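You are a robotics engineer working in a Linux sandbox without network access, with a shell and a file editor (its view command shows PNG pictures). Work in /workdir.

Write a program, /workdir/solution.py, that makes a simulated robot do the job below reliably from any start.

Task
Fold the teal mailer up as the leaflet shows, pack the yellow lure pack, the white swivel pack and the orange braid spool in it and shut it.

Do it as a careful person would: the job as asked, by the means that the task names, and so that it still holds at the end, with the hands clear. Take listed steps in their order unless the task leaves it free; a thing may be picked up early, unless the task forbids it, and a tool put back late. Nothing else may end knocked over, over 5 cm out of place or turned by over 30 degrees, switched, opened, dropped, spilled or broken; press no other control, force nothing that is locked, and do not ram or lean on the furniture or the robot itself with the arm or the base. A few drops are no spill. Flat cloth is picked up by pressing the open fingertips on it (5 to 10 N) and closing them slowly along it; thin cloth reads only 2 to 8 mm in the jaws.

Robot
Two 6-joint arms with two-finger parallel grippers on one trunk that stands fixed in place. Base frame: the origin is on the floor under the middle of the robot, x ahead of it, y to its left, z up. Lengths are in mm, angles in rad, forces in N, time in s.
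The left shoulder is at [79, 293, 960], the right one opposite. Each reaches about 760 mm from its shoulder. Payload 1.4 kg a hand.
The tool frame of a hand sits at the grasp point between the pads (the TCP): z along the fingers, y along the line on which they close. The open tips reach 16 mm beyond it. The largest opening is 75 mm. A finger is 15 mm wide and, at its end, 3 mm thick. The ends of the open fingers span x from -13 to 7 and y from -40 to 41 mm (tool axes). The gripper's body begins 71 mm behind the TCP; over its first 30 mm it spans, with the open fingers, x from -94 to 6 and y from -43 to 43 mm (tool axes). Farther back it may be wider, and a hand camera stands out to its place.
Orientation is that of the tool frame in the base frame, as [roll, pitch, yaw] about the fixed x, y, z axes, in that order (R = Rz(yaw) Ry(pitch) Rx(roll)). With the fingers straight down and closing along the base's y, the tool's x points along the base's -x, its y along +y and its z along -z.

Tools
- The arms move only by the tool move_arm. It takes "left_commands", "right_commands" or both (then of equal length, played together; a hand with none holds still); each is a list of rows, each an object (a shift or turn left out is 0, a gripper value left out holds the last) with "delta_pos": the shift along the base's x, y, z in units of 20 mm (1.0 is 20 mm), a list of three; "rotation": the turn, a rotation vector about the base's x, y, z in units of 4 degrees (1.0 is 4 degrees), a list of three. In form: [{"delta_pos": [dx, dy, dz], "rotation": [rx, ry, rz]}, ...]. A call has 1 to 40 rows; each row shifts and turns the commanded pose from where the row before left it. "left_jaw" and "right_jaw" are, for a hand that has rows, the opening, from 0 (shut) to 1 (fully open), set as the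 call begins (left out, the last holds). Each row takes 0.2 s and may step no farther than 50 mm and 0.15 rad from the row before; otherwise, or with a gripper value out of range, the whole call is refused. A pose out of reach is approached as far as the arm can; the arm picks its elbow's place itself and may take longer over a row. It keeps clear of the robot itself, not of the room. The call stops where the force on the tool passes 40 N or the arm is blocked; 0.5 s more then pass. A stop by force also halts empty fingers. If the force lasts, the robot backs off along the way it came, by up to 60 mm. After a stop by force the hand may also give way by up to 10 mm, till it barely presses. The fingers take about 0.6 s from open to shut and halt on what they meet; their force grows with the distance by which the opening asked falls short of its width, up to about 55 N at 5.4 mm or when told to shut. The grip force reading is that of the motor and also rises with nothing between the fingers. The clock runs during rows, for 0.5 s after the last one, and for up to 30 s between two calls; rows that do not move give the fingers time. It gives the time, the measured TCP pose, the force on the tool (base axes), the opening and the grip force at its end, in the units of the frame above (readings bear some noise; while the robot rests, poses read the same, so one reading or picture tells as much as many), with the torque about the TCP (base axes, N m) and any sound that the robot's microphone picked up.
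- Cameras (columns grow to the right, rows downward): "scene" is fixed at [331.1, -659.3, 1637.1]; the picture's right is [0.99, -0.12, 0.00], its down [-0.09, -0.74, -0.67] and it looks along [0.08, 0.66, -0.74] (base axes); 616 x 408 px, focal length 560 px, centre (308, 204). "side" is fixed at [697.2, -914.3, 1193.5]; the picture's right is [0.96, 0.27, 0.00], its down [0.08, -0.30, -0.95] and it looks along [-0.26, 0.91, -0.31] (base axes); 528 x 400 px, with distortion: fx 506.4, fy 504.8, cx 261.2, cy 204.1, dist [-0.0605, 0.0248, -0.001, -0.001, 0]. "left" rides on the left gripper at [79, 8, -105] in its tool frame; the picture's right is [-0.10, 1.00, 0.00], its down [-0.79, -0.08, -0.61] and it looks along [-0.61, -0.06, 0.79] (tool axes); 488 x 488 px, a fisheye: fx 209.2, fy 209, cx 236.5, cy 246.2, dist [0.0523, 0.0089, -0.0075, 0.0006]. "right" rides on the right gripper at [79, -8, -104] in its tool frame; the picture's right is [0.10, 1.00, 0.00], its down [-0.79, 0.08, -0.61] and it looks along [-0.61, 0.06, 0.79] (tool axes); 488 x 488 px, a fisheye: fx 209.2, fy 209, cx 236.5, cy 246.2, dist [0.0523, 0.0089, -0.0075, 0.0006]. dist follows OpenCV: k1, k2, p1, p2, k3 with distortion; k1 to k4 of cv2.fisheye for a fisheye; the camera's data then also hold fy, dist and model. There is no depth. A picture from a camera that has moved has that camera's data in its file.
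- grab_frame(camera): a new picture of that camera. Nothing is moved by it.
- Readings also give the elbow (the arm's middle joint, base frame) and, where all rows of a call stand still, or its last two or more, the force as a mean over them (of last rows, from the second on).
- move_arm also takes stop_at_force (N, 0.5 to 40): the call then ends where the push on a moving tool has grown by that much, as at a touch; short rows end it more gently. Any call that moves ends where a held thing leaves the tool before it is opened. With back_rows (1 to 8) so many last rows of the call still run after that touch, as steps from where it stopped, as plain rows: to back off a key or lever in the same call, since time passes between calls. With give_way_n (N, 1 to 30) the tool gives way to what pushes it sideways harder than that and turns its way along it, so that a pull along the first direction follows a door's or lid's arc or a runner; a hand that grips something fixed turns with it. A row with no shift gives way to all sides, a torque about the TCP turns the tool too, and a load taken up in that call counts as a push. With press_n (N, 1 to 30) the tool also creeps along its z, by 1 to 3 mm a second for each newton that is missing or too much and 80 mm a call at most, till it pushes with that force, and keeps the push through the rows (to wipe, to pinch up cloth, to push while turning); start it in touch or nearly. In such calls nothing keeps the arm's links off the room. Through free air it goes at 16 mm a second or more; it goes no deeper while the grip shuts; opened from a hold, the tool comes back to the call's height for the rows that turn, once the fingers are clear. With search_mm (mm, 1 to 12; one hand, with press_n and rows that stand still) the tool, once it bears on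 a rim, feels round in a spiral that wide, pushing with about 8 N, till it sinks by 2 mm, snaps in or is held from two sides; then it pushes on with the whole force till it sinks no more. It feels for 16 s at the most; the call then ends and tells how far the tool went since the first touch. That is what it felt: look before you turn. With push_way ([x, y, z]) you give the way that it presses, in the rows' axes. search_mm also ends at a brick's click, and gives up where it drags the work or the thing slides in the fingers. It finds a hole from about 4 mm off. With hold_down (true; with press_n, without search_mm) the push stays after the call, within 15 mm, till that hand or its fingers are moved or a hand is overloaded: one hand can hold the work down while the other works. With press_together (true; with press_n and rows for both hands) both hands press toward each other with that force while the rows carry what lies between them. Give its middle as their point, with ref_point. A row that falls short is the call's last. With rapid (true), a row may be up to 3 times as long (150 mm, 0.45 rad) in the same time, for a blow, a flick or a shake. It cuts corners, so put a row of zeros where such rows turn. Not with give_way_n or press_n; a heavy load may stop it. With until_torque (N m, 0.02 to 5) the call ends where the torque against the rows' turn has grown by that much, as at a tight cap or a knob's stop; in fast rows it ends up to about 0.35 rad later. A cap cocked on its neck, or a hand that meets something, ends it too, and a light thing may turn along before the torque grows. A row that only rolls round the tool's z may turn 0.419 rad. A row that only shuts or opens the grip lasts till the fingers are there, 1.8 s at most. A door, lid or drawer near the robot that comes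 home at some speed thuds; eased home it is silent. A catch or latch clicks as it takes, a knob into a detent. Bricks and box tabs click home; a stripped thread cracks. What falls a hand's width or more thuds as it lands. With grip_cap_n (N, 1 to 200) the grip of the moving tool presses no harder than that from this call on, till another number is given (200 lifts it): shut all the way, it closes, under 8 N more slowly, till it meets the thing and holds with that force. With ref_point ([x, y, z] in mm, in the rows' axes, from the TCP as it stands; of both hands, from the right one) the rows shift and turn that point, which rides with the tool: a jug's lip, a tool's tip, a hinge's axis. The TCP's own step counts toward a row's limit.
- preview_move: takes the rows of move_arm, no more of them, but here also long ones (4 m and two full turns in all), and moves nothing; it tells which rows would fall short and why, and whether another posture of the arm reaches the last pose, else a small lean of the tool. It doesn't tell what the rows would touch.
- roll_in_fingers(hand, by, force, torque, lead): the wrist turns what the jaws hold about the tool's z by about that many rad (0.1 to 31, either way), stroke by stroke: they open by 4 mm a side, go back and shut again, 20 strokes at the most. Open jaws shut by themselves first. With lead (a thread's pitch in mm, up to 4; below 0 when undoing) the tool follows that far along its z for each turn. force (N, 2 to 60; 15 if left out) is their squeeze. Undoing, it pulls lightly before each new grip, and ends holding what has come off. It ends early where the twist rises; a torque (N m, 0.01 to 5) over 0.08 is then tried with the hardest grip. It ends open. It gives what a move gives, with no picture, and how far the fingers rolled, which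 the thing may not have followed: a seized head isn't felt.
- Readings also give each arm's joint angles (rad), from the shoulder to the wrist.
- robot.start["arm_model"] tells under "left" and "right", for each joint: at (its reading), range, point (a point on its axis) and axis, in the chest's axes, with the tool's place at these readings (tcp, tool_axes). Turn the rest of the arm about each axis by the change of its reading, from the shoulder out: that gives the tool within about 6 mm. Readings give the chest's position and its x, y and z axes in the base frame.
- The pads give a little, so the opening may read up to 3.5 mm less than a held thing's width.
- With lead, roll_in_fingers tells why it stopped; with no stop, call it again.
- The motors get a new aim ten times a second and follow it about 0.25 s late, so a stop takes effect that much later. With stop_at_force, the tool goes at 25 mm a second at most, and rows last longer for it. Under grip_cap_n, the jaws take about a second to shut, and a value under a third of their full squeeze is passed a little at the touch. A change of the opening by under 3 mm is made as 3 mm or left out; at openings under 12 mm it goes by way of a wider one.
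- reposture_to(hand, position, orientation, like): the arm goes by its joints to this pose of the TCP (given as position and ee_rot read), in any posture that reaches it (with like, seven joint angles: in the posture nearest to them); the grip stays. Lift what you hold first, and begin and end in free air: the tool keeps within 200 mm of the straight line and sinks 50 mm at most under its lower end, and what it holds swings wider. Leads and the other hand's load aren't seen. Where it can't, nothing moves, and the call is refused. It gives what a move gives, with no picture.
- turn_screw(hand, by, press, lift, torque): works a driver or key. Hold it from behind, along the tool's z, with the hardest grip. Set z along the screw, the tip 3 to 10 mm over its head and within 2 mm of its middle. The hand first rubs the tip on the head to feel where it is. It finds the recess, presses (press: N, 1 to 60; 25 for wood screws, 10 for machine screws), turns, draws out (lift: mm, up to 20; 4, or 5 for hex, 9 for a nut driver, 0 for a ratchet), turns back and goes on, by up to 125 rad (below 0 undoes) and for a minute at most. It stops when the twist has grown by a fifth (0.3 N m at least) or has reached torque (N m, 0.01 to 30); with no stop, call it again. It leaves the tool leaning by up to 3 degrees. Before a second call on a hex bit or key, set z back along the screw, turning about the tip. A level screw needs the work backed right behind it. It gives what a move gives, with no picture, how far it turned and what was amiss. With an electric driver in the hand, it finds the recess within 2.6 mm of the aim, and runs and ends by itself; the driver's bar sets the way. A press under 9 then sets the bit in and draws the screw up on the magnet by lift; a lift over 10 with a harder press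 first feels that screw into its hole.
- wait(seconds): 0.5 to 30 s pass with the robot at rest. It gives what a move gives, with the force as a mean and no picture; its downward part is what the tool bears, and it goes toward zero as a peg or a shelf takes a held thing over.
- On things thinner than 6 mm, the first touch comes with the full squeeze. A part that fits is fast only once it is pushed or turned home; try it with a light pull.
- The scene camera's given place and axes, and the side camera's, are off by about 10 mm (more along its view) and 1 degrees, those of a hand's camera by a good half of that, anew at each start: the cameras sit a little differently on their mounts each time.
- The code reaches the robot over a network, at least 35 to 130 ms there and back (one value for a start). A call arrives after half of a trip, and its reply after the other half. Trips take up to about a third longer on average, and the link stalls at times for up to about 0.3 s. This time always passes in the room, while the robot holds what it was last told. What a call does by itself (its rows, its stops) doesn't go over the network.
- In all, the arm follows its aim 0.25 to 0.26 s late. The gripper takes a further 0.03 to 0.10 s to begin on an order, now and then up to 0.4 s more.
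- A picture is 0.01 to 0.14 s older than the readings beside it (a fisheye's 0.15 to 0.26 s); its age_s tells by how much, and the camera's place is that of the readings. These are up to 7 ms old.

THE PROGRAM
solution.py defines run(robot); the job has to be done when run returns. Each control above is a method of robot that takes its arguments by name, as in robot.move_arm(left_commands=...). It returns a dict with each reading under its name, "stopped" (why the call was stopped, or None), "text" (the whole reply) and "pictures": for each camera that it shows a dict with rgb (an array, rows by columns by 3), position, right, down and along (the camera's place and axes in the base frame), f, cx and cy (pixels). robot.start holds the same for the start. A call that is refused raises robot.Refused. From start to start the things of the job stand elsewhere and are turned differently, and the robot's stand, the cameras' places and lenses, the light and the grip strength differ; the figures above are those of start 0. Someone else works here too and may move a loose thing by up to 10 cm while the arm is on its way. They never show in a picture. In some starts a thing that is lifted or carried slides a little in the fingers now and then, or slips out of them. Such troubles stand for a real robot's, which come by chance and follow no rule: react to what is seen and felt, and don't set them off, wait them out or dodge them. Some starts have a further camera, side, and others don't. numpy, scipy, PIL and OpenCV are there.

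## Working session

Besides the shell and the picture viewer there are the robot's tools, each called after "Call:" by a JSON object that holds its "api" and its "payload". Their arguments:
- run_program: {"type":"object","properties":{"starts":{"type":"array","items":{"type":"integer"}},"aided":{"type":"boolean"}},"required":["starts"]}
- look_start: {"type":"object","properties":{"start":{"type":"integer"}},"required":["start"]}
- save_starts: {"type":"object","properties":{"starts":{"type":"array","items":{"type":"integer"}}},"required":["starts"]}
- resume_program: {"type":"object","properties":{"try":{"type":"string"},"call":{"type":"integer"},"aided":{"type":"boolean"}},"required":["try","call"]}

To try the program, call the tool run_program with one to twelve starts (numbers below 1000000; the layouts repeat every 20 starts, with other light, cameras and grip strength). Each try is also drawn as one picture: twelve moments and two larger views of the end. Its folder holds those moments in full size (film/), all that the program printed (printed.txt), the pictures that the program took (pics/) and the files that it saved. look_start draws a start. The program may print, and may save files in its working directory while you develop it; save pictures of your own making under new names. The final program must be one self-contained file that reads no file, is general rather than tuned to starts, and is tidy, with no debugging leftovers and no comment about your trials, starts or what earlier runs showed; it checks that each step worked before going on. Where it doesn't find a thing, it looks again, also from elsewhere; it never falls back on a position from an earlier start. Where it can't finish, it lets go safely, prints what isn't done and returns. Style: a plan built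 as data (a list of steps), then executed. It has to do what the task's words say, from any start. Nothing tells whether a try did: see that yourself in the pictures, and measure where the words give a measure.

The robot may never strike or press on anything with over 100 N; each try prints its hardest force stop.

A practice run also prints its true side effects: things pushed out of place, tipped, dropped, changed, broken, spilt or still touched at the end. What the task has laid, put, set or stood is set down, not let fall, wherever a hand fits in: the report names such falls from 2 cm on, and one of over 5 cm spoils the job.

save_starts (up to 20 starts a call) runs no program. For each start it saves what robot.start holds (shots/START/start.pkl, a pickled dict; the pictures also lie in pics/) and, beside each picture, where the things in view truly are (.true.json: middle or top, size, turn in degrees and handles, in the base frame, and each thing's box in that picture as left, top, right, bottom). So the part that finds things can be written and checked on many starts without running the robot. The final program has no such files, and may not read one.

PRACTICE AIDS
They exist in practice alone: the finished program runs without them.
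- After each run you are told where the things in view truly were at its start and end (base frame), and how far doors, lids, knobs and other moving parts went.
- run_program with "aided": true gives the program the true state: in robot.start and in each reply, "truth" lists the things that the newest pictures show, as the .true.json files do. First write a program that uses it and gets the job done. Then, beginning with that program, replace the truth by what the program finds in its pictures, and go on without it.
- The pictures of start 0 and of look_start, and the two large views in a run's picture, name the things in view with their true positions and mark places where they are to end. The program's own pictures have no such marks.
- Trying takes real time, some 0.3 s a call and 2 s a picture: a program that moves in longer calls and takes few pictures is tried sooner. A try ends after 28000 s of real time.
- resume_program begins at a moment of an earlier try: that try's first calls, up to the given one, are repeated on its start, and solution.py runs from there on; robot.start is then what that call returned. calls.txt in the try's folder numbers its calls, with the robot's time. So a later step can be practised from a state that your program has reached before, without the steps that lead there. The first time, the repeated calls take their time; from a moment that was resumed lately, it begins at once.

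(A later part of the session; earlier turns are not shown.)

View /workdir/tmp/a.png

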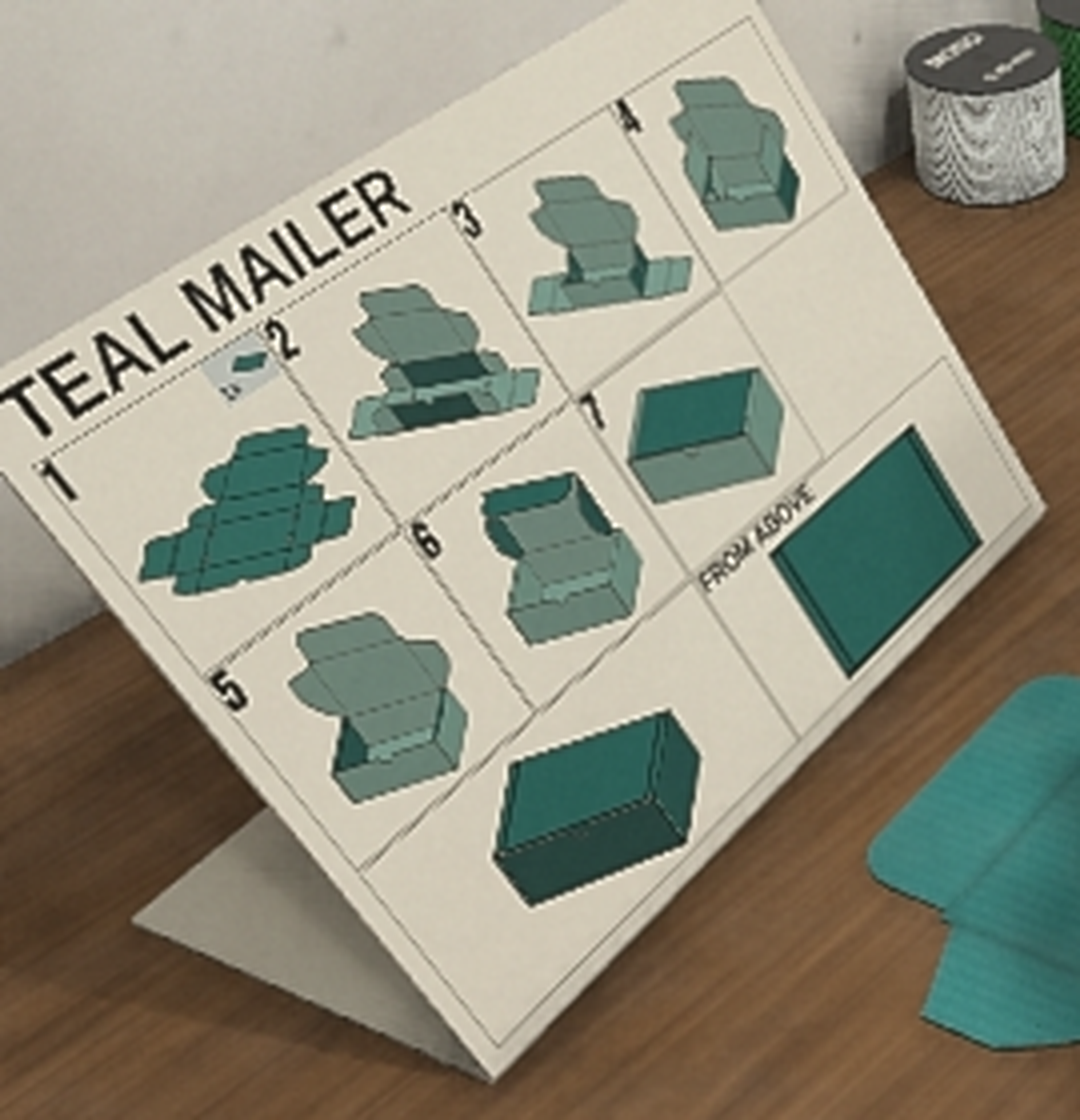

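View /workdir/tmp/b.png

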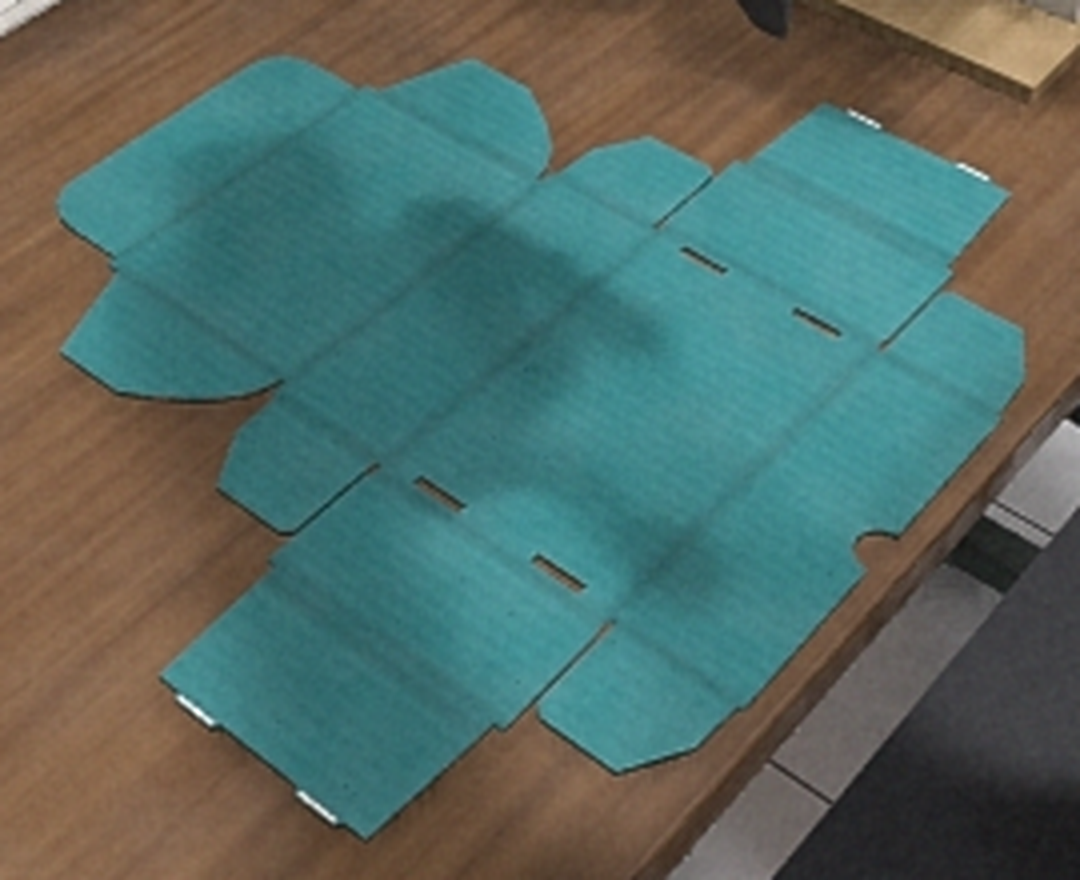

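```bash
cd /workdir; cat > tmp/geo.py <<'E'
import json,glob,numpy as np
acc={}
for s in range(20):
    th={}
    for f in glob.glob(f'shots/{s}/pics/*.true.json'):
        for t in json.load(open(f))['things']: th[t['name']]=t
    m=th['teal mailer']; a=np.radians(m['yaw']+90); c=np.array(m['centre'][:2])
    R=np.array([[np.cos(a),np.sin(a)],[-np.sin(a),np.cos(a)]])
    for n,t in th.items():
        if n.startswith('teal mailer '):
            d=acc.setdefault(n,{})
            for k in ('centre','pivot','top'):
                if k in t: d.setdefault(k,[]).append(list(R@(np.array(t[k][:2])-c))+[t[k][2]])
            if 'handles' in t: d.setdefault('handle',[]).append(list(R@(np.array(t['handles'][0][:2])-c))+[t['handles'][0][2]])
            if 'shut_open' in t: d['so']=[t['shut_open']]
            if 'now' in t: d.setdefault('now',[]).append([t['now']])
for n in sorted(acc):
    print(n, {k:(np.round(np.mean(v,0),1).tolist(),len(v)) for k,v in acc[n].items()})
E
python3 tmp/geo.py
python3 -c "
from PIL import Image
W=Image.new('RGB',(1400,1000))
W.paste(Image.open('shots/8/pics/000_scene.png').crop((320,0,520,200)).resize((700,700),Image.LANCZOS),(0,0))
W.paste(Image.open('shots/6/pics/000_scene.png').crop((330,0,540,210)).resize((700,700),Image.LANCZOS),(700,0))
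W.crop((0,0,1400,700)).save('tmp/a.png')
W=Image.new('RGB',(528*3,400*2))
for i in range(6):
    W.paste(Image.open(f'shots/{i+1}/pics/000_side.png'),((i%3)*528,(i//3)*400))
W.save('tmp/b.png')
"
```

```text
teal mailer back wall {'centre': ([83.1, 0.2, 741.0], 20), 'pivot': ([53.9, 0.0, 741.0], 20), 'so': ([90.0, 0.0], 1), 'now': ([0.0], 20)}
teal mailer front wall {'centre': ([-82.9, -0.0, 741.0], 20), 'pivot': ([-54.0, -0.0, 741.0], 20), 'so': ([90.0, 0.0], 1), 'now': ([0.0], 20)}
teal mailer inside {'top': ([4.0, -0.0, 743.0], 20)}
teal mailer left back ear {'centre': ([81.7, 113.5, 741.0], 8), 'pivot': ([83.9, 90.2, 741.0], 8), 'handle': ([77.8, 131.8, 741.0], 8), 'so': ([90.0, 0.0], 1), 'now': ([0.0], 8)}
teal mailer left front ear {'centre': ([-82.0, 113.5, 741.0], 19), 'pivot': ([-83.9, 89.6, 741.0], 19), 'handle': ([-77.9, 131.8, 741.0], 19), 'so': ([90.0, 0.0], 1), 'now': ([0.0], 19)}
teal mailer left inner wall {'centre': ([1.0, 186.6, 741.0], 1), 'pivot': ([0.5, 157.9, 741.0], 1), 'handle': ([1.6, 206.9, 741.0], 1), 'so': ([90.0, 0.0], 1), 'now': ([0.0], 1)}
teal mailer left outer wall {'centre': ([-0.2, 122.6, 741.0], 19), 'pivot': ([-0.1, 93.2, 741.0], 19), 'so': ([90.0, 0.0], 1), 'now': ([0.0], 19)}
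teal mailer left wall top {'centre': ([-0.4, 155.1, 741.0], 12), 'pivot': ([-0.4, 151.2, 741.0], 12), 'so': ([90.0, 0.0], 1), 'now': ([0.0], 12)}
teal mailer lid {'centre': ([164.3, 0.1, 741.0], 5), 'pivot': ([111.9, 0.0, 741.0], 5), 'so': ([90.0, 0.0], 1), 'now': ([0.0], 5)}
teal mailer right back ear {'centre': ([81.6, -113.4, 741.0], 20), 'pivot': ([83.7, -89.8, 741.0], 20), 'handle': ([77.8, -131.8, 741.0], 20), 'so': ([90.0, 0.0], 1), 'now': ([0.0], 20)}
teal mailer right front ear {'centre': ([-81.6, -113.7, 741.0], 20), 'pivot': ([-83.7, -89.9, 741.0], 20), 'handle': ([-77.6, -131.9, 741.0], 20), 'so': ([90.0, 0.0], 1), 'now': ([0.0], 20)}
teal mailer right inner wall {'centre': ([0.4, -186.6, 741.0], 15), 'pivot': ([0.4, -158.0, 741.0], 15), 'handle': ([0.5, -207.4, 741.0], 15), 'so': ([90.0, 0.0], 1), 'now': ([0.0], 15)}
teal mailer right lid wing {'centre': ([165.1, -103.0, 741.0], 7), 'pivot': ([162.7, -81.8, 741.0], 7), 'handle': ([176.1, -122.7, 741.0], 7), 'so': ([90.0, 0.0], 1), 'now': ([0.0], 7)}
teal mailer right outer wall {'centre': ([0.2, -122.5, 741.0], 20), 'pivot': ([0.1, -93.3, 741.0], 20), 'so': ([90.0, 0.0], 1), 'now': ([0.0], 20)}
teal mailer right wall top {'centre': ([0.2, -154.8, 741.0], 20), 'pivot': ([0.2, -151.4, 741.0], 20), 'so': ([90.0, 0.0], 1), 'now': ([0.0], 20)}
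teal mailer tuck flap {'centre': ([242.2, 0.9, 741.0], 1), 'pivot': ([215.8, 1.1, 741.0], 1), 'handle': ([259.4, 1.4, 741.0], 1), 'so': ([90.0, 0.0], 1), 'now': ([0.0], 1)}
```

View /workdir/tmp/a.png

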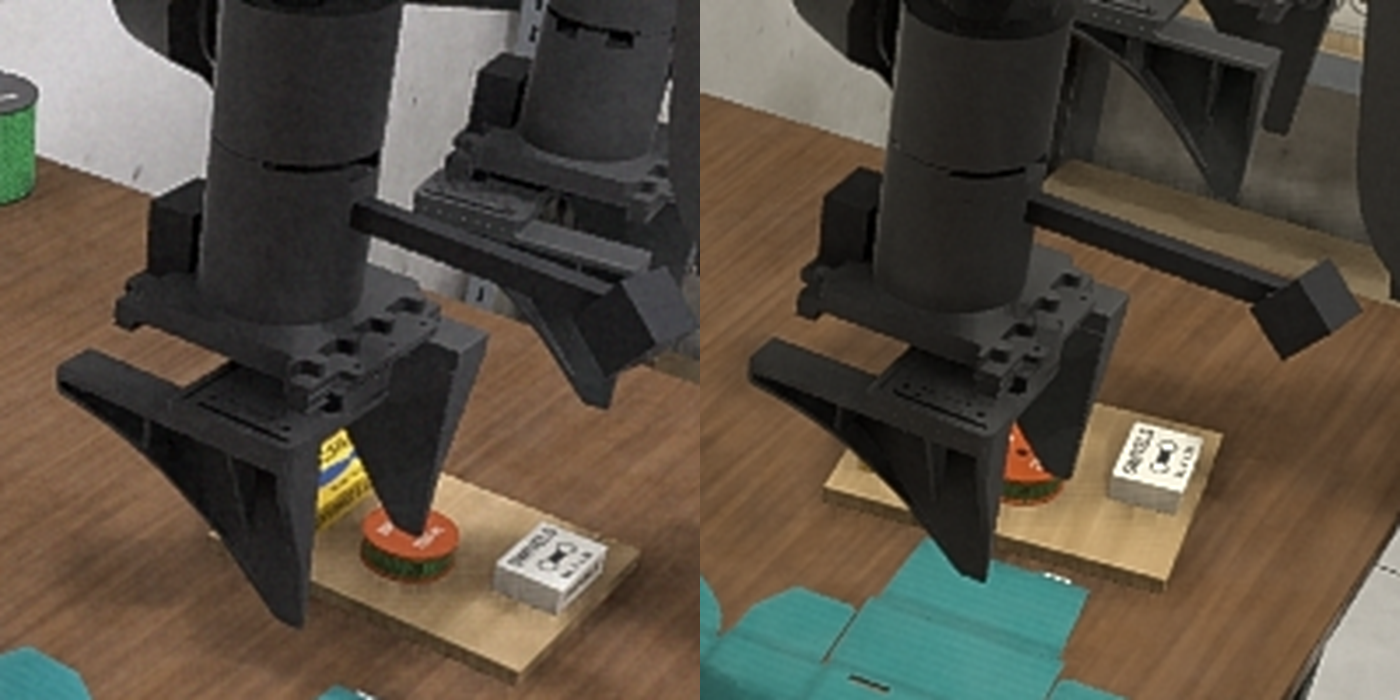

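View /workdir/tmp/b.png

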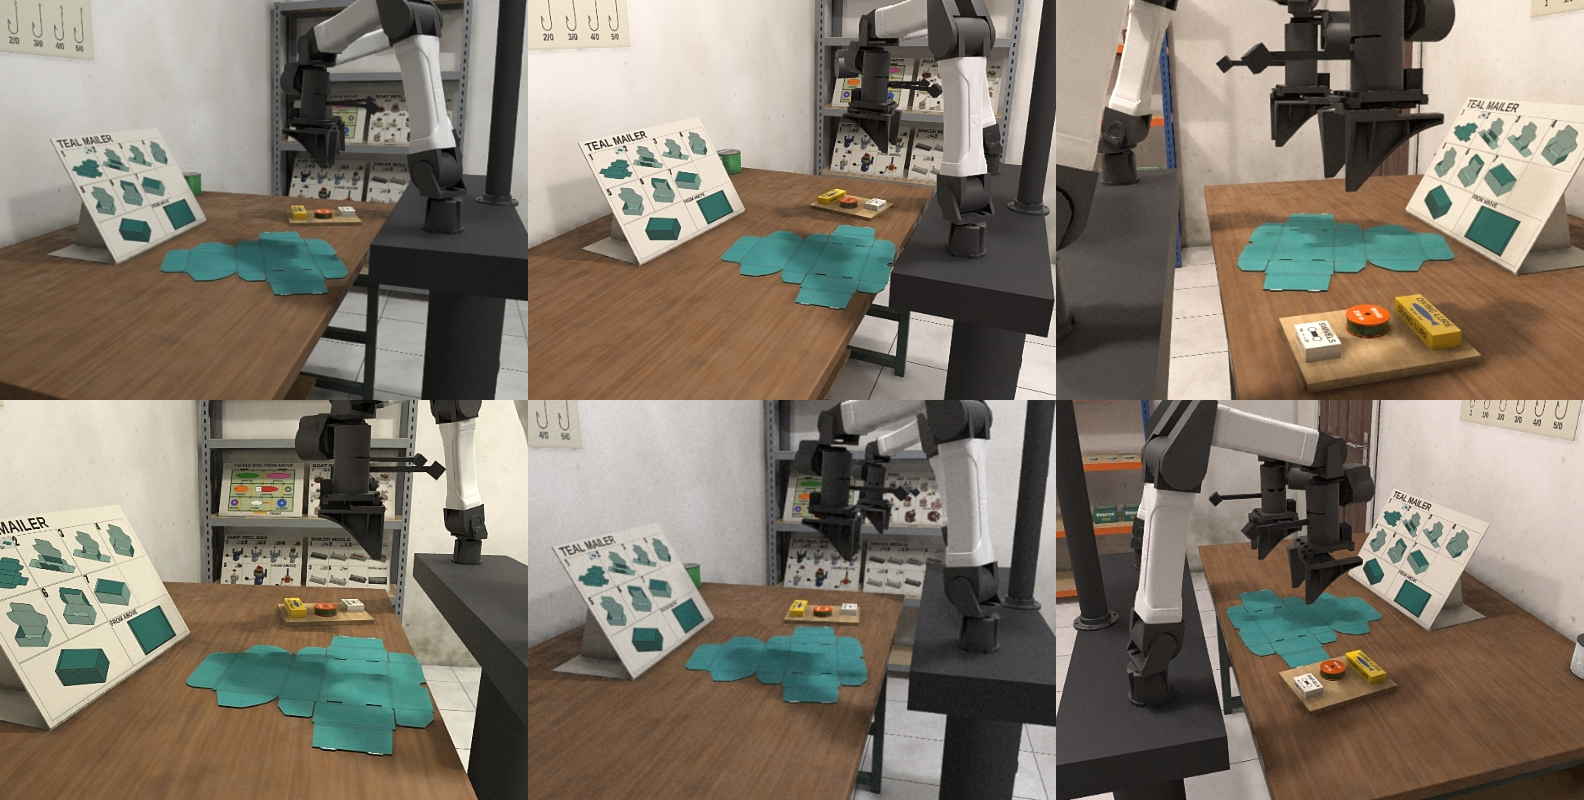

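```bash
cd /workdir; mkdir -p dev; cat > dev/kin.py <<'E'
import numpy as np, pickle
from scipy.spatial.transform import Rotation as Rot
def rv(v): return Rot.from_rotvec(v).as_matrix()
class Kin:
    def __init__(s, m, chest):
        s.idx=[0,1,3,4,5,6]
        s.at=np.array(m['at'])[s.idx]; s.rng=np.array(m['range'])[s.idx]
        s.pt=np.array(m['point'])[s.idx]+chest; s.ax=np.array(m['axis'])[s.idx]
        s.ax/=np.linalg.norm(s.ax,axis=1)[:,None]
        s.tcp=np.array(m['tcp'])+chest
        s.R=Rot.from_matrix(np.array(m['tool_axes']).T).as_matrix()
    def fk(s,q,full=False):
        R=np.eye(3); t=np.zeros(3); P=[];A=[]
        for i in range(6):
            P.append(R@s.pt[i]+t); A.append(R@s.ax[i])
            Ri=rv(s.ax[i]*(q[i]-s.at[i]))
            t=R@(s.pt[i]-Ri@s.pt[i])+t; R=R@Ri
        p=R@s.tcp+t
        if full: return p,R@s.R,np.array(P),np.array(A)
        return p,R@s.R
    def ik(s,p,R,q0=None,it=60):
        q=(s.at if q0 is None else np.array(q0)).copy()
        for _ in range(it):
            pp,RR,P,A=s.fk(q,True)
            e=np.r_[(p-pp)/200,Rot.from_matrix(R@RR.T).as_rotvec()]
            if np.abs(e).max()<1e-4: break
            J=np.vstack([np.cross(A,pp-P).T/200,A.T])
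            dq=J.T@np.linalg.solve(J@J.T+1e-3*np.eye(6),e)
            q=np.clip(q+dq*min(1,0.5/np.abs(dq).max()),s.rng[:,0],s.rng[:,1])
        return q,np.linalg.norm(e[:3])*200,np.linalg.norm(e[3:])
def load(n=0):
    d=pickle.load(open(f'/workdir/shots/{n}/start.pkl','rb'))
    return {h:Kin(d['arm_model'][h],np.array(d['chest position'])) for h in ('left','right')},d
E
cat > solution.py <<'E'
import numpy as np, time, os, sys
from scipy.spatial.transform import Rotation as Rot
def run(robot):
    print(os.getcwd(), os.listdir('.'), os.path.exists('/workdir/dev/kin.py'))
    print([a for a in dir(robot) if not a.startswith('_')])
    st=robot.start
    print(st.keys()); print(len(st.get('truth',[])), [t['name'] for t in st.get('truth',[])])
    def pose(r,h): return np.array(r[h+'_position']), Rot.from_euler('xyz',r[h+'_ee_rot'])
    def frame(z,x):
        z=np.array(z,float); z/=np.linalg.norm(z); x=np.array(x,float); x-=z*(x@z); x/=np.linalg.norm(x)
        return Rot.from_matrix(np.c_[x,np.cross(z,x),z])
    cur={h:pose(st,h) for h in ('left','right')}
    def go(**tg):
        n=1
        for h,(p,R) in tg.items():
            n=max(n,int(np.ceil(np.linalg.norm(np.array(p)-cur[h][0])/30)),int(np.ceil((R*cur[h][1].inv()).magnitude()/0.12)))
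        kw={}
        for h,(p,R) in tg.items():
            dp=(np.array(p)-cur[h][0])/n/20; dr=(R*cur[h][1].inv()).as_rotvec()/n/np.radians(4)
            kw[h+'_commands']=[{'delta_pos':dp.tolist(),'rotation':dr.tolist()}]*n
            cur[h]=(np.array(p,float),R)
        t=time.time(); r=robot.move_arm(**kw); print('took',time.time()-t); print(r['text']); print(r.keys(), list(r.get('pictures',{})))
        for h in tg: print(h,'cmd',cur[h][0],'err',pose(r,h)[0]-cur[h][0],np.degrees((pose(r,h)[1]*cur[h][1].inv()).as_rotvec()))
        return r
    def grab(c):
        t=time.time(); r=robot.grab_frame(camera=c); print('grab',time.time()-t, r.keys(), r['text']); print([t['name'] for t in r.get('truth',[])]); return r
    down=frame([0,0,-1],[-1,0,0])
    go(left=([420,160,860],down)); grab('left')
    go(left=([420,160,860],frame([0,0,-1],[-1,0,0])));
    go(left=([480,160,900],frame([0.3,0,-1],[-1,0,0]))); grab('left')
    go(left=([540,160,880],frame([0.3,0,-1],[-1,0,0]))); grab('left')
    go(left=([400,120,900],down))
    go(right=([400,-110,900],frame([0,0.3,-1],[0,-1,0]))); grab('right'); grab('left'); grab('side')
    r=robot.wait(seconds=1); print(r['text'], r.keys())
    r=robot.preview_move(left_commands=[{'delta_pos':[0,0,-5],'rotation':[0,10,0]}]); print(r)
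E
```

```text
(no output)
```

Call:
{"api": "run_program", "payload": {"starts": [8], "aided": true}}

```text
start 8: the program ran to its end; ended at 12 s after 14 calls; force stops 0; side effects: none; picture: runs/002_start8/film.png
truly, at the start (base frame, mm): teal mailer middle [347.0, 160.0, 741.0], turned -90.0 degrees; yellow lure pack middle [494.0, -191.0, 762.0], turned -89.0 degrees; teal mailer inside top [351.0, 160.0, 743.0], turned -90.0 degrees; white swivel pack middle [354.0, -203.0, 761.0], turned -89.0 degrees; orange braid spool middle [426.0, -172.0, 761.0], turned -89.0 degrees; teal mailer right inner wall middle [348.0, -27.0, 741.0], turned to 0.0 degrees (shut 90.0, open 0.0); teal mailer front wall middle [264.0, 160.0, 741.0], turned to 0.0 degrees (shut 90.0, open 0.0); teal mailer right wall top middle [348.0, 5.0, 741.0], turned to 0.0 degrees (shut 90.0, open 0.0); order board middle [426.0, -192.0, 746.0], turned -89.0 degrees; teal mailer right front ear middle [266.0, 46.0, 741.0], turned to -0.0 degrees (shut 90.0, open 0.0); teal mailer right outer wall middle [348.0, 37.0, 741.0], turned to -0.0 degrees (shut 90.0, open 0.0); teal mailer back wall middle [430.0, 160.0, 741.0], turned to -0.0 degrees (shut 90.0, open 0.0); teal mailer left front ear middle [265.0, 273.0, 741.0], turned to -0.0 degrees (shut 90.0, open 0.0); teal mailer left outer wall middle [347.0, 282.0, 741.0], turned to -0.0 degrees (shut 90.0, open 0.0); teal mailer right back ear middle [429.0, 47.0, 741.0], turned to 0.0 degrees (shut 90.0, open 0.0); teal mailer left wall top middle [346.0, 315.0, 741.0], turned to 0.0 degrees (shut 90.0, open 0.0)
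truly, at the end (base frame, mm): teal mailer middle [347.0, 160.0, 741.0], turned -90.0 degrees; yellow lure pack middle [494.0, -191.0, 762.0], turned -89.0 degrees; teal mailer inside top [351.0, 160.0, 743.0], turned -90.0 degrees; white swivel pack middle [354.0, -203.0, 761.0], turned -89.0 degrees; orange braid spool middle [426.0, -172.0, 761.0], turned -89.0 degrees; teal mailer back wall middle [430.0, 160.0, 741.0], turned to -0.0 degrees (shut 90.0, open 0.0); teal mailer right back ear middle [429.0, 47.0, 741.0], turned to 0.0 degrees (shut 90.0, open 0.0); order board middle [426.0, -192.0, 746.0], turned -89.0 degrees; teal mailer right outer wall middle [348.0, 37.0, 741.0], turned to -0.0 degrees (shut 90.0, open 0.0); teal mailer right inner wall middle [348.0, -27.0, 741.0], turned to 0.0 degrees (shut 90.0, open 0.0); teal mailer lid middle [512.0, 161.0, 741.0], turned to -0.0 degrees (shut 90.0, open 0.0); teal mailer right lid wing middle [513.0, 57.0, 741.0], turned to 0.0 degrees (shut 90.0, open 0.0); teal mailer right wall top middle [348.0, 5.0, 741.0], turned to 0.0 degrees (shut 90.0, open 0.0); teal mailer front wall middle [264.0, 160.0, 741.0], turned to 0.0 degrees (shut 90.0, open 0.0); teal mailer left back ear middle [428.0, 274.0, 741.0], turned to 0.0 degrees (shut 90.0, open 0.0); teal mailer right front ear middle [266.0, 46.0, 741.0], turned to -0.0 degrees (shut 90.0, open 0.0)
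truly, parts that move: teal mailer right inner wall turns from 90 (shut) to 0 (open) degrees: 0 at the start, 0 to 0 on the way, 0 at the end; teal mailer front wall turns from 90 (shut) to 0 (open) degrees: 0 at the start, 0 to 0 on the way, 0 at the end; teal mailer right wall top turns from 90 (shut) to 0 (open) degrees: 0 at the start, 0 to 0 on the way, 0 at the end; teal mailer right front ear turns from 90 (shut) to 0 (open) degrees: -0 at the start, -0 to -0 on the way, -0 at the end; teal mailer right outer wall turns from 90 (shut) to 0 (open) degrees: -0 at the start, -0 to -0 on the way, -0 at the end; teal mailer back wall turns from 90 (shut) to 0 (open) degrees: -0 at the start, -0 to -0 on the way, -0 at the end; teal mailer left front ear turns from 90 (shut) to 0 (open) degrees: -0 at the start, -0 to -0 on the way, -0 at the end; teal mailer left outer wall turns from 90 (shut) to 0 (open) degrees: -0 at the start, -0 to -0 on the way, -0 at the end
 81.0], 'yaw': -90.0}, {'name': 'white swivel pack', 'centre': [354.0, -203.0, 761.0], 'size': [56.0, 40.0, 18.0], 'yaw': -89.0, 'tilt': 0, 'foot_top_z': [752.0, 770.0]}, {'name': 'orange braid spool', 'centre': [426.0, -172.0, 761.0], 'size': [54.0, 54.0, 18.0], 'yaw': -89.0, 'tilt': 0, 'foot_top_z': [752.0, 770.0]}, {'name': 'teal mailer back wall', 'centre': [430.0, 160.0, 741.0], 'moves': 'turns', 'axis': [0.0, -1.0, 0.0], 'pivot': [401.0, 160.0, 741.0], 'now': -0.0, 'shut_open': [90.0, 0.0]}, {'name': 'teal mailer right back ear', 'centre': [429.0, 47.0, 741.0], 'handles': [[425.0, 28.0, 741.0]], 'moves': 'turns', 'axis': [-1.0, 0.0, 0.0], 'pivot': [431.0, 70.0, 741.0], 'now': 0.0, 'shut_open': [90.0, 0.0]}, {'name': 'order board', 'centre': [426.0, -192.0, 746.0], 'size': [150.0, 200.0, 12.0], 'yaw':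 -89.0, 'tilt': 0, 'foot_top_z': [740.0, 752.0]}, {'name': 'teal mailer right outer wall', 'centre': [348.0, 37.0, 741.0], 'moves': 'turns', 'axis': [-1.0, 0.0, 0.0], 'pivot': [348.0, 67.0, 741.0], 'now': -0.0, 'shut_open': [90.0, 0.0]}, {'name': 'teal mailer right inner wall', 'centre': [348.0, -27.0, 741.0], 'handles': [[348.0, -48.0, 741.0]], 'moves': 'turns', 'axis': [-1.0, 0.0, 0.0], 'pivot': [348.0, 2.0, 741.0], 'now': 0.0, 'shut_open': [90.0, 0.0]}, {'name': 'teal mailer lid', 'centre': [512.0, 161.0, 741.0], 'moves': 'turns', 'axis': [0.0, -1.0, 0.0], 'pivot': [459.0, 160.0, 741.0], 'now': -0.0, 'shut_open': [90.0, 0.0]}, {'name': 'teal mailer right lid wing', 'centre': [513.0, 57.0, 741.0], 'handles': [[524.0, 38.0, 741.0]], 'moves': 'turns', 'axis': [-1.0, 0.0, 0.0], 'pivot': [510.0, 79.0, 741.0], 'now': 0.0, 'shut_open': [90.0, 0.0]}, {'name': 'teal mailer right wall top', 'centre': [348.0, 5.0, 741.0], 'moves': 'turns', 'axis': [-1.0, 0.0, 0.0], 'pivot': [348.0, 9.0, 741.0], 'now': 0.0, 'shut_open': [90.0, 0.0]}, {'name': 'teal mailer front wall', 'centre': [264.0, 160.0, 741.0], 'moves': 'turns', 'axis': [0.0, 1.0, 0.0], 'pivot': [293.0, 160.0, 741.0], 'now': 0.0, 'shut_open': [90.0, 0.0]}, {'name': 'teal mailer left back ear', 'centre': [428.0, 274.0, 741.0], 'handles': [[424.0, 292.0, 741.0]], 'moves': 'turns', 'axis': [1.0, 0.0, 0.0], 'pivot': [430.0, 250.0, 741.0], 'now': 0.0, 'shut_open': [90.0, 0.0]}, {'name': 'teal mailer right front ear', 'centre': [266.0, 46.0, 741.0], 'handles': [[270.0, 28.0, 741.0]], 'moves': 'turns', 'axis': [-1.0, 0.0, 0.0], 'pivot': [264.0, 70.0, 741.0], 'now': -0.0, 'shut_open': [90.0, 0.0]}], 'pictures': {}}
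```

```bash
cd /workdir; ls runs/* runs/002_start8/*/; cut -c1-400 runs/002_start8/printed.txt | grep -v "^right_\(ee\|tor\|grip\|grasp\|elbow\|joint\|ft\|pos\)\|^chest\|^left_\(elbow\|grip\|grasp\)" | head -90; cat runs/002_start8/calls.txt | cut -c1-200
```

```text
runs/002_start8:
calls.txt
film
film.png
pics
printed.txt
solution.py

runs/002_start8/film/:
00_0s.png
01_0s.png
02_5s.png
03_5s.png
04_5s.png
05_5s.png
06_10s.png
07_10s.png
08_10s.png
09_10s.png
10_12s.png
11_12s.png

runs/002_start8/pics/:
000_left.json
000_left.png
000_right.json
000_right.png
000_scene.json
000_scene.png
000_side.json
000_side.png
002_left.json
002_left.png
005_left.json
005_left.png
008_left.json
008_left.png
012_right.json
012_right.png
013_left.json
013_left.png
014_side.json
014_side.png
/workdir/runs/002_start8 ['.link', 'solution.py', 'printed.txt', 'pics'] True
['Refused', 'start']
dict_keys(['stopped', 'text', 't', 'left_position', 'left_ee_rot', 'left_ft_force', 'left_torque', 'left_gripper_width', 'left_grasp_force', 'left_joint angles', 'left_elbow', 'right_position', 'right_ee_rot', 'right_ft_force', 'right_torque', 'right_gripper_width', 'right_grasp_force', 'right_joint angles', 'right_elbow', 'chest position', 'chest axes', 'truth', 'pictures', 'arm_model'])
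16 ['teal mailer', 'yellow lure pack', 'teal mailer inside', 'white swivel pack', 'orange braid spool', 'teal mailer right inner wall', 'teal mailer front wall', 'teal mailer right wall top', 'order board', 'teal mailer right front ear', 'teal mailer right outer wall', 'teal mailer back wall', 'teal mailer left front ear', 'teal mailer left outer wall', 'teal mailer right back ear', 'teal mailer l
took 0.485095739364624
t: 1.8
left_position: [414.1, 158.6, 862.5]
left_ee_rot: [-3.138, -0.016, -3.133]
left_ft_force: [-2.4, 0.8, -0.9]
left_torque: [-0.04, 0.07, 0.02]
left_joint angles: [0.337, 0.66, 0.0, 1.417, 1.079, 1.562, 0.346]
left joints allow a turn about the tool's z of: [2.443, -1.745]
dict_keys(['stopped', 'text', 't', 'left_position', 'left_ee_rot', 'left_ft_force', 'left_torque', 'left_gripper_width', 'left_grasp_force', 'left_joint angles', 'left_elbow', 'right_position', 'right_ee_rot', 'right_ft_force', 'right_torque', 'right_gripper_width', 'right_grasp_force', 'right_joint angles', 'right_elbow', "left joints allow a turn about the tool's z of", 'chest position', 'chest 
left cmd [420. 160. 860.] err [-5.9 -1.4  2.5] [-0.20977681  0.91584151  0.4939585 ]
grab 0.6738753318786621 dict_keys(['stopped', 'text', 'taken', 'truth', 'pictures']) taken
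['teal mailer', 'yellow lure pack', 'teal mailer inside', 'white swivel pack', 'orange braid spool', 'teal mailer back wall', 'teal mailer lid', 'teal mailer right back ear', 'teal mailer left back ear', 'teal mailer right outer wall', 'teal mailer left outer wall', 'teal mailer right lid wing', 'teal mailer left lid wing', 'teal mailer front wall', 'teal mailer right wall top', 'teal mailer left 
took 0.21245718002319336
t: 2.7
left_position: [414.9, 158.5, 863.0]
left_ee_rot: [-3.138, -0.012, -3.133]
left_ft_force: [-3.4, 0.8, 0.1]
left_mean force: [-2.73, 0.91, -0.62]
left_torque: [-0.04, 0.05, 0.02]
left_joint angles: [0.337, 0.661, 0.0, 1.414, 1.077, 1.564, 0.346]
right_mean force: [0.07, 0.09, -0.15]
left joints allow a turn about the tool's z of: [2.443, -1.745]
dict_keys(['stopped', 'text', 't', 'left_position', 'left_ee_rot', 'left_ft_force', 'left_mean force', 'left_torque', 'left_gripper_width', 'left_grasp_force', 'left_joint angles', 'left_elbow', 'right_position', 'right_ee_rot', 'right_ft_force', 'right_mean force', 'right_torque', 'right_gripper_width', 'right_grasp_force', 'right_joint angles', 'right_elbow', "left joints allow a turn about the 
left cmd [420. 160. 860.] err [-5.1 -1.5  3. ] [-0.20879409  0.68666003  0.49355141]
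took 0.32399415969848633
t: 3.9
left_position: [469.3, 157.6, 887.0]
left_ee_rot: [-3.138, 0.236, -3.136]
left_ft_force: [0.8, 0.5, 0.2]
left_torque: [0.01, 0.05, 0.04]
left_joint angles: [0.332, 0.613, 0.0, 1.375, 0.929, 1.646, 0.326]
left joints allow a turn about the tool's z of: [2.443, -1.745]
dict_keys(['stopped', 'text', 't', 'left_position', 'left_ee_rot', 'left_ft_force', 'left_torque', 'left_gripper_width', 'left_grasp_force', 'left_joint angles', 'left_elbow', 'right_position', 'right_ee_rot', 'right_ft_force', 'right_torque', 'right_gripper_width', 'right_grasp_force', 'right_joint angles', 'right_elbow', "left joints allow a turn about the tool's z of", 'chest position', 'chest 
left cmd [480. 160. 900.] err [-10.7  -2.4 -13. ] [-0.2076368   3.1768714   0.26668636]
grab 0.5594992637634277 dict_keys(['stopped', 'text', 'taken', 'truth', 'pictures']) taken
['teal mailer', 'yellow lure pack', 'teal mailer inside', 'white swivel pack', 'orange braid spool', 'teal mailer back wall', 'teal mailer lid', 'teal mailer right lid wing', 'teal mailer left lid wing', 'teal mailer right back ear', 'teal mailer tuck flap', 'teal mailer left back ear', 'teal mailer right outer wall', 'teal mailer left outer wall', 'teal mailer right inner wall', 'teal mailer righ
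took 0.37476205825805664
t: 5.2
left_position: [540.8, 157.0, 884.1]
left_ee_rot: [-3.128, 0.316, -3.126]
left_ft_force: [-3.6, 0.9, -0.8]
left_torque: [0.0, -0.06, 0.04]
left_joint angles: [0.291, 0.845, 0.0, 1.002, 0.99, 1.651, 0.291]
left joints allow a turn about the tool's z of: [2.443, -1.745]
dict_keys(['stopped', 'text', 't', 'left_position', 'left_ee_rot', 'left_ft_force', 'left_torque', 'left_gripper_width', 'left_grasp_force', 'left_joint angles', 'left_elbow', 'right_position', 'right_ee_rot', 'right_ft_force', 'right_torque', 'right_gripper_width', 'right_grasp_force', 'right_joint angles', 'right_elbow', "left joints allow a turn about the tool's z of", 'chest position', 'chest 
left cmd [540. 160. 880.] err [ 0.8 -3.   4.1] [-0.73219093 -1.41195851  0.660406  ]
grab 0.5834159851074219 dict_keys(['stopped', 'text', 'taken', 'truth', 'pictures']) taken
['teal mailer', 'yellow lure pack', 'teal mailer inside', 'white swivel pack', 'orange braid spool', 'teal mailer lid', 'teal mailer tuck flap', 'teal mailer right lid wing', 'teal mailer back wall', 'teal mailer left lid wing', 'teal mailer right back ear', 'teal mailer left back ear', 'teal mailer right inner wall', 'teal mailer right wall top', 'order board', 'teal mailer right outer wall']
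took 0.4490032196044922
t: 6.9
left_position: [405.5, 121.1, 891.5]
left_ee_rot: [3.129, 0.004, 3.126]
left_ft_force: [2.4, -1.6, -0.9]
left_torque: [0.0, -0.01, -0.04]
left_joint angles: [0.436, 0.651, 0.0, 1.312, 1.182, 1.583, 0.421]
left joints allow a turn about the tool's z of: [2.618, -1.571]
dict_keys(['stopped', 'text', 't', 'left_position', 'left_ee_rot', 'left_ft_force', 'left_torque', 'left_gripper_width', 'left_grasp_force', 'left_joint angles', 'left_elbow', 'right_position', 'right_ee_rot', 'right_ft_force', 'right_torque', 'right_gripper_width', 'right_grasp_force', 'right_joint angles', 'right_elbow', "left joints allow a turn about the tool's z of", 'chest position', 'chest 
left cmd [400. 120. 900.] err [ 5.5  1.1 -8.5] [ 0.71970354 -0.23480053 -0.89193723]
took 0.8618330955505371
t: 10.3
left_position: [403.2, 121.0, 891.6]
left_ee_rot: [3.128, -0.003, 3.131]
left_ft_force: [3.3, -0.3, 0.0]
left_torque: [0.02, -0.03, 0.0]
left_joint angles: [0.438, 0.649, 0.0, 1.314, 1.185, 1.581, 0.428]
right joints allow a turn about the tool's z of: [3.316, -0.873]
dict_keys(['stopped', 'text', 't', 'left_position', 'left_ee_rot', 'left_ft_force', 'left_torque', 'left_gripper_width', 'left_grasp_force', 'left_joint angles', 'left_elbow', 'right_position', 'right_ee_rot', 'right_ft_force', 'right_torque', 'right_gripper_width', 'right_grasp_force', 'right_joint angles', 'right_elbow', "right joints allow a turn about the tool's z of", 'chest position', 'chest
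right cmd [ 400. -110.  900.] err [-5.8 -2.9  1.6] [-1.16313849  0.49473489 -1.99488733]
grab 0.8229281902313232 dict_keys(['stopped', 'text', 'taken', 'truth', 'pictures']) taken
['teal mailer', 'yellow lure pack', 'teal mailer inside', 'white swivel pack', 'orange braid spool', 'teal mailer back wall', 'teal mailer right back ear', 'order board', 'teal mailer right outer wall', 'teal mailer right inner wall', 'teal mailer lid', 'teal mailer right lid wing', 'teal mailer right wall top', 'teal mailer front wall', 'teal mailer left back ear', 'teal mailer right front ear']
grab 0.48978519439697266 dict_keys(['stopped', 'text', 'taken', 'truth', 'pictures']) taken
['teal mailer', 'yellow lure pack', 'teal mailer inside', 'white swivel pack', 'orange braid spool', 'teal mailer back wall', 'teal mailer right back ear', 'order board', 'teal mailer right outer wall', 'teal mailer right inner wall', 'teal mailer lid', 'teal mailer right lid wing', 'teal mailer right wall top', 'teal mailer front wall', 'teal mailer left back ear', 'teal mailer right front ear']
grab 0.37723779678344727 dict_keys(['stopped', 'text', 'taken', 'truth', 'pictures']) taken
['teal mailer', 'yellow lure pack', 'teal mailer inside', 'white swivel pack', 'orange braid spool', 'teal mailer back wall', 'teal mailer right back ear', 'order board', 'teal mailer right outer wall', 'teal mailer right inner wall', 'teal mailer lid', 'teal mailer right lid wing', 'teal mailer right wall top', 'teal mailer front wall', 'teal mailer left back ear', 'teal mailer right front ear']
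t: 12.2
left_position: [403.1, 121.0, 891.7]
left_ee_rot: [3.128, -0.003, 3.131]
left_ft_force: [2.8, -0.3, 0.0]
left_mean force: [3.01, -1.2, -0.07]
left_torque: [0.06, -0.04, -0.03]
left_joint angles: [0.438, 0.649, 0.0, 1.316, 1.185, 1.581, 0.428]
right_mean force: [-1.62, -0.43, 0.11]
{'stopped': None, 'text': 'left hand would fall short: row 1 (row 1: joint 4 at its end (1 is at the shoulder); short by 47.0 mm and 0.332 rad; no clear posture reaches the last pose from here; it does with the tool turned by [0.0, -0.262, 0.0] rad about the base axes)', 'left hand would fall short': 'row 1 (row 1: joint 4 at its end (1 is at the shoulder); short by 47.0 mm and 0.332 rad; no clear
1 1.8 s move_arm
2 1.9 s grab_frame
3 2.7 s move_arm
4 3.9 s move_arm
5 4.0 s grab_frame
6 5.2 s move_arm
7 5.3 s grab_frame
8 6.9 s move_arm
9 10.3 s move_arm
10 10.4 s grab_frame
11 10.5 s grab_frame
12 10.6 s grab_frame
13 12.2 s wait
14 12.3 s preview_move
```

```bash
cd /workdir; cat > dev/mont.py <<'E'
import sys
from PIL import Image, ImageDraw
def mont(files,out,cols=3,scale=1.0,crop=None):
    ims=[]
    for f in files:
        im=Image.open(f).convert('RGB')
        if crop: im=im.crop(crop)
        if scale!=1: im=im.resize((int(im.width*scale),int(im.height*scale)),Image.LANCZOS)
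        d=ImageDraw.Draw(im); d.rectangle((0,0,130,11),fill=(0,0,0)); d.text((1,0),f.split('/')[-1][:-4],fill=(255,255,0))
        ims.append(im)
    w=max(i.width for i in ims);h=max(i.height for i in ims)
    rows=(len(ims)+cols-1)//cols
    W=Image.new('RGB',(w*min(cols,len(ims)),h*rows))
    for k,im in enumerate(ims): W.paste(im,((k%cols)*w,(k//cols)*h))
    W.save(out)
if __name__=='__main__':
    import argparse
    a=argparse.ArgumentParser(); a.add_argument('f',nargs='+'); a.add_argument('-o',default='/workdir/tmp/a.png'); a.add_argument('-c',type=int,default=3); a.add_argument('-s',type=float,default=1); a.add_argument('-k',default=None)
    a=a.parse_args(); mont(a.f,a.o,a.c,a.s,tuple(map(int,a.k.split(','))) if a.k else None)
E
cd runs/002_start8/pics; python3 /workdir/dev/mont.py 002_left.png 005_left.png 008_left.png 012_right.png 013_left.png 014_side.png
```

```text
(no output)
```

View /workdir/tmp/a.png

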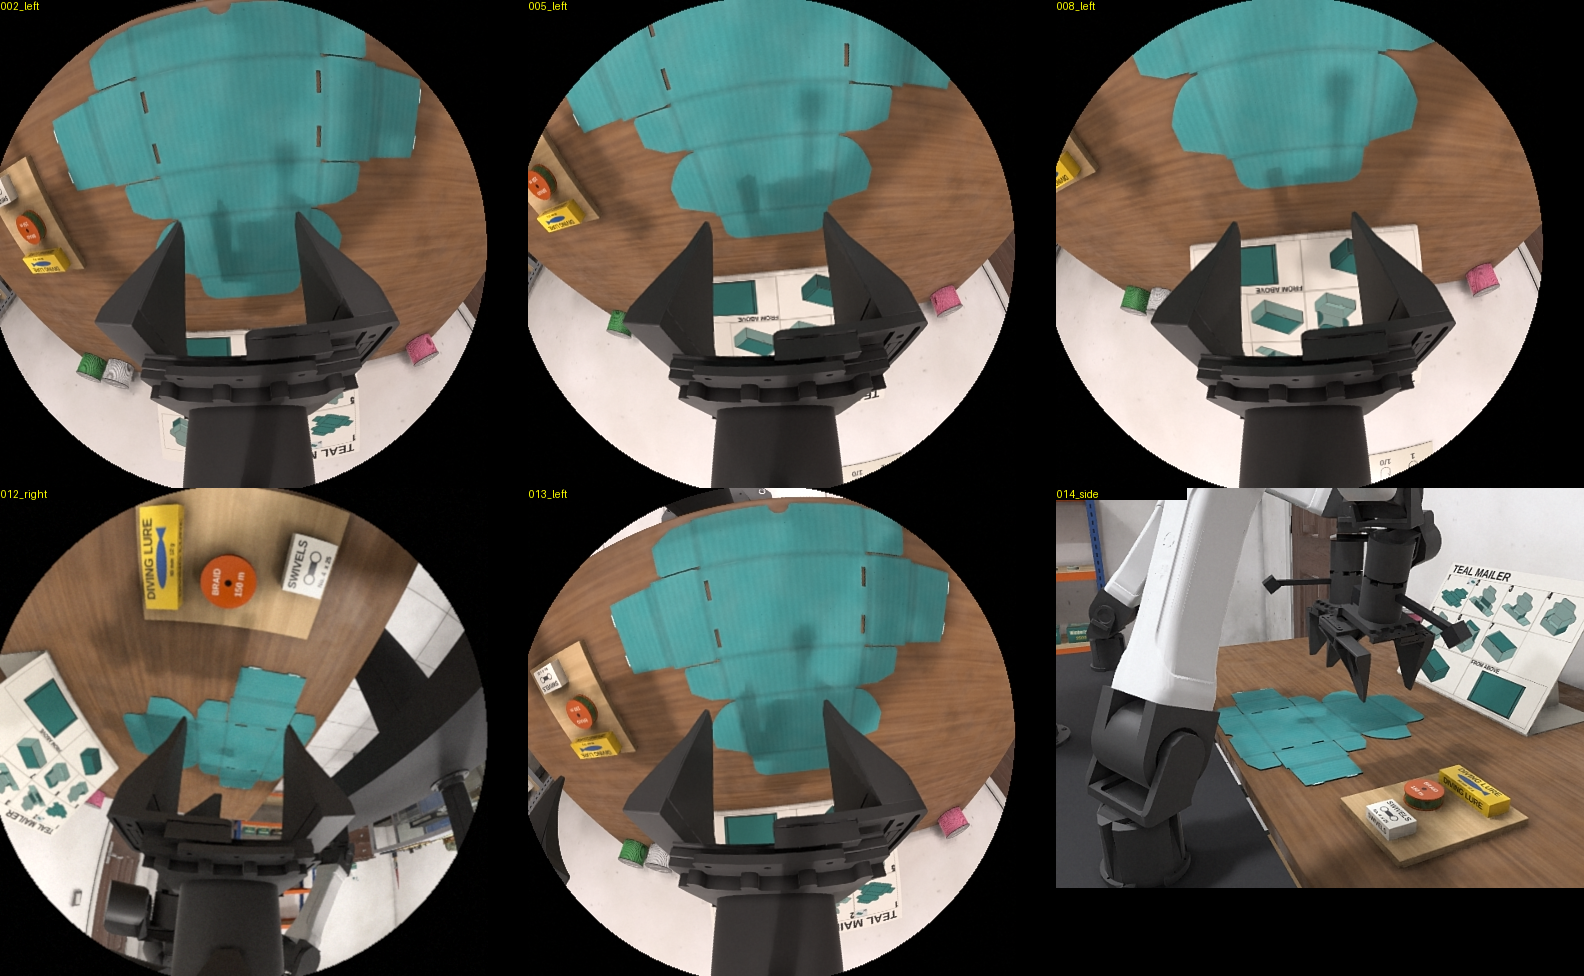

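```bash
cd /workdir; cat > dev/cam.py <<'E'
import numpy as np, json, cv2
from PIL import Image
def loadpic(path):
    d=json.load(open(path[:-4]+'.json')); d['rgb']=np.array(Image.open(path).convert('RGB')); return d
def campose(c):
    R=np.c_[c['right'],c['down'],c['along']]; U,_,V=np.linalg.svd(R)
    return U@V,np.array(c['position'],float)
def proj_cam(c,X):
    X=np.asarray(X,float); fx=c['f']; fy=c.get('fy',fx); m=c.get('model')
    if m=='fisheye':
        r=np.hypot(X[...,0],X[...,1])+1e-9; th=np.arctan2(r,X[...,2]); k=c['dist']; t2=th*th
        s=th*(1+t2*(k[0]+t2*(k[1]+t2*(k[2]+t2*k[3]))))/r
        x,y=X[...,0]*s,X[...,1]*s
    else:
        z=np.maximum(X[...,2],1e-3); x,y=X[...,0]/z,X[...,1]/z
        if m:
            k1,k2,p1,p2,k3=c['dist']; r2=np.minimum(x*x+y*y,1.5); g=1+r2*(k1+r2*(k2+r2*k3))
            x,y=x*g+2*p1*x*y+p2*(r2+2*x*x),y*g+p1*(r2+2*y*y)+2*p2*x*y
    return np.stack([fx*x+c['cx'],fy*y+c['cy']],-1)
def proj(c,X,pose=None):
    R,p=pose or campose(c); return proj_cam(c,(np.asarray(X,float)-p)@R)
def rectify(c,origin,yaw,ur,vr,res,z=743,pose=None):
    u=np.arange(ur[0],ur[1],res); v=np.arange(vr[1],vr[0],-res); U,V=np.meshgrid(u,v)
    ca,sa=np.cos(yaw),np.sin(yaw)
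    X=np.stack([origin[0]+ca*U-sa*V,origin[1]+sa*U+ca*V,np.full_like(U,z,dtype=float)],-1)
    px=proj(c,X,pose).astype(np.float32)
    return cv2.remap(c['rgb'],px[...,0],px[...,1],cv2.INTER_CUBIC)
E
cat > tmp/r.py <<'E'
import sys; sys.path.insert(0,'dev')
from cam import *
from scipy.optimize import least_squares
from scipy.spatial.transform import Rotation as Rot
c=loadpic('runs/002_start8/pics/013_left.png')
im=rectify(c,(347,160),0,(-130,290),(-240,240),0.4)
for u in range(-120,290,20):
    x=int((u+130)/0.4); cv2.line(im,(x,0),(x,8),(255,255,0),1); cv2.putText(im,str(u),(x-10,20),0,0.35,(255,255,0))
for v in range(-240,240,20):
    y=int((240-v)/0.4); cv2.line(im,(0,y),(8,y),(255,255,0),1); cv2.putText(im,str(v),(10,y+3),0,0.35,(255,255,0))
Image.fromarray(im).save('tmp/a.png')
E
python3 tmp/r.py
```

```text
(no output)
```

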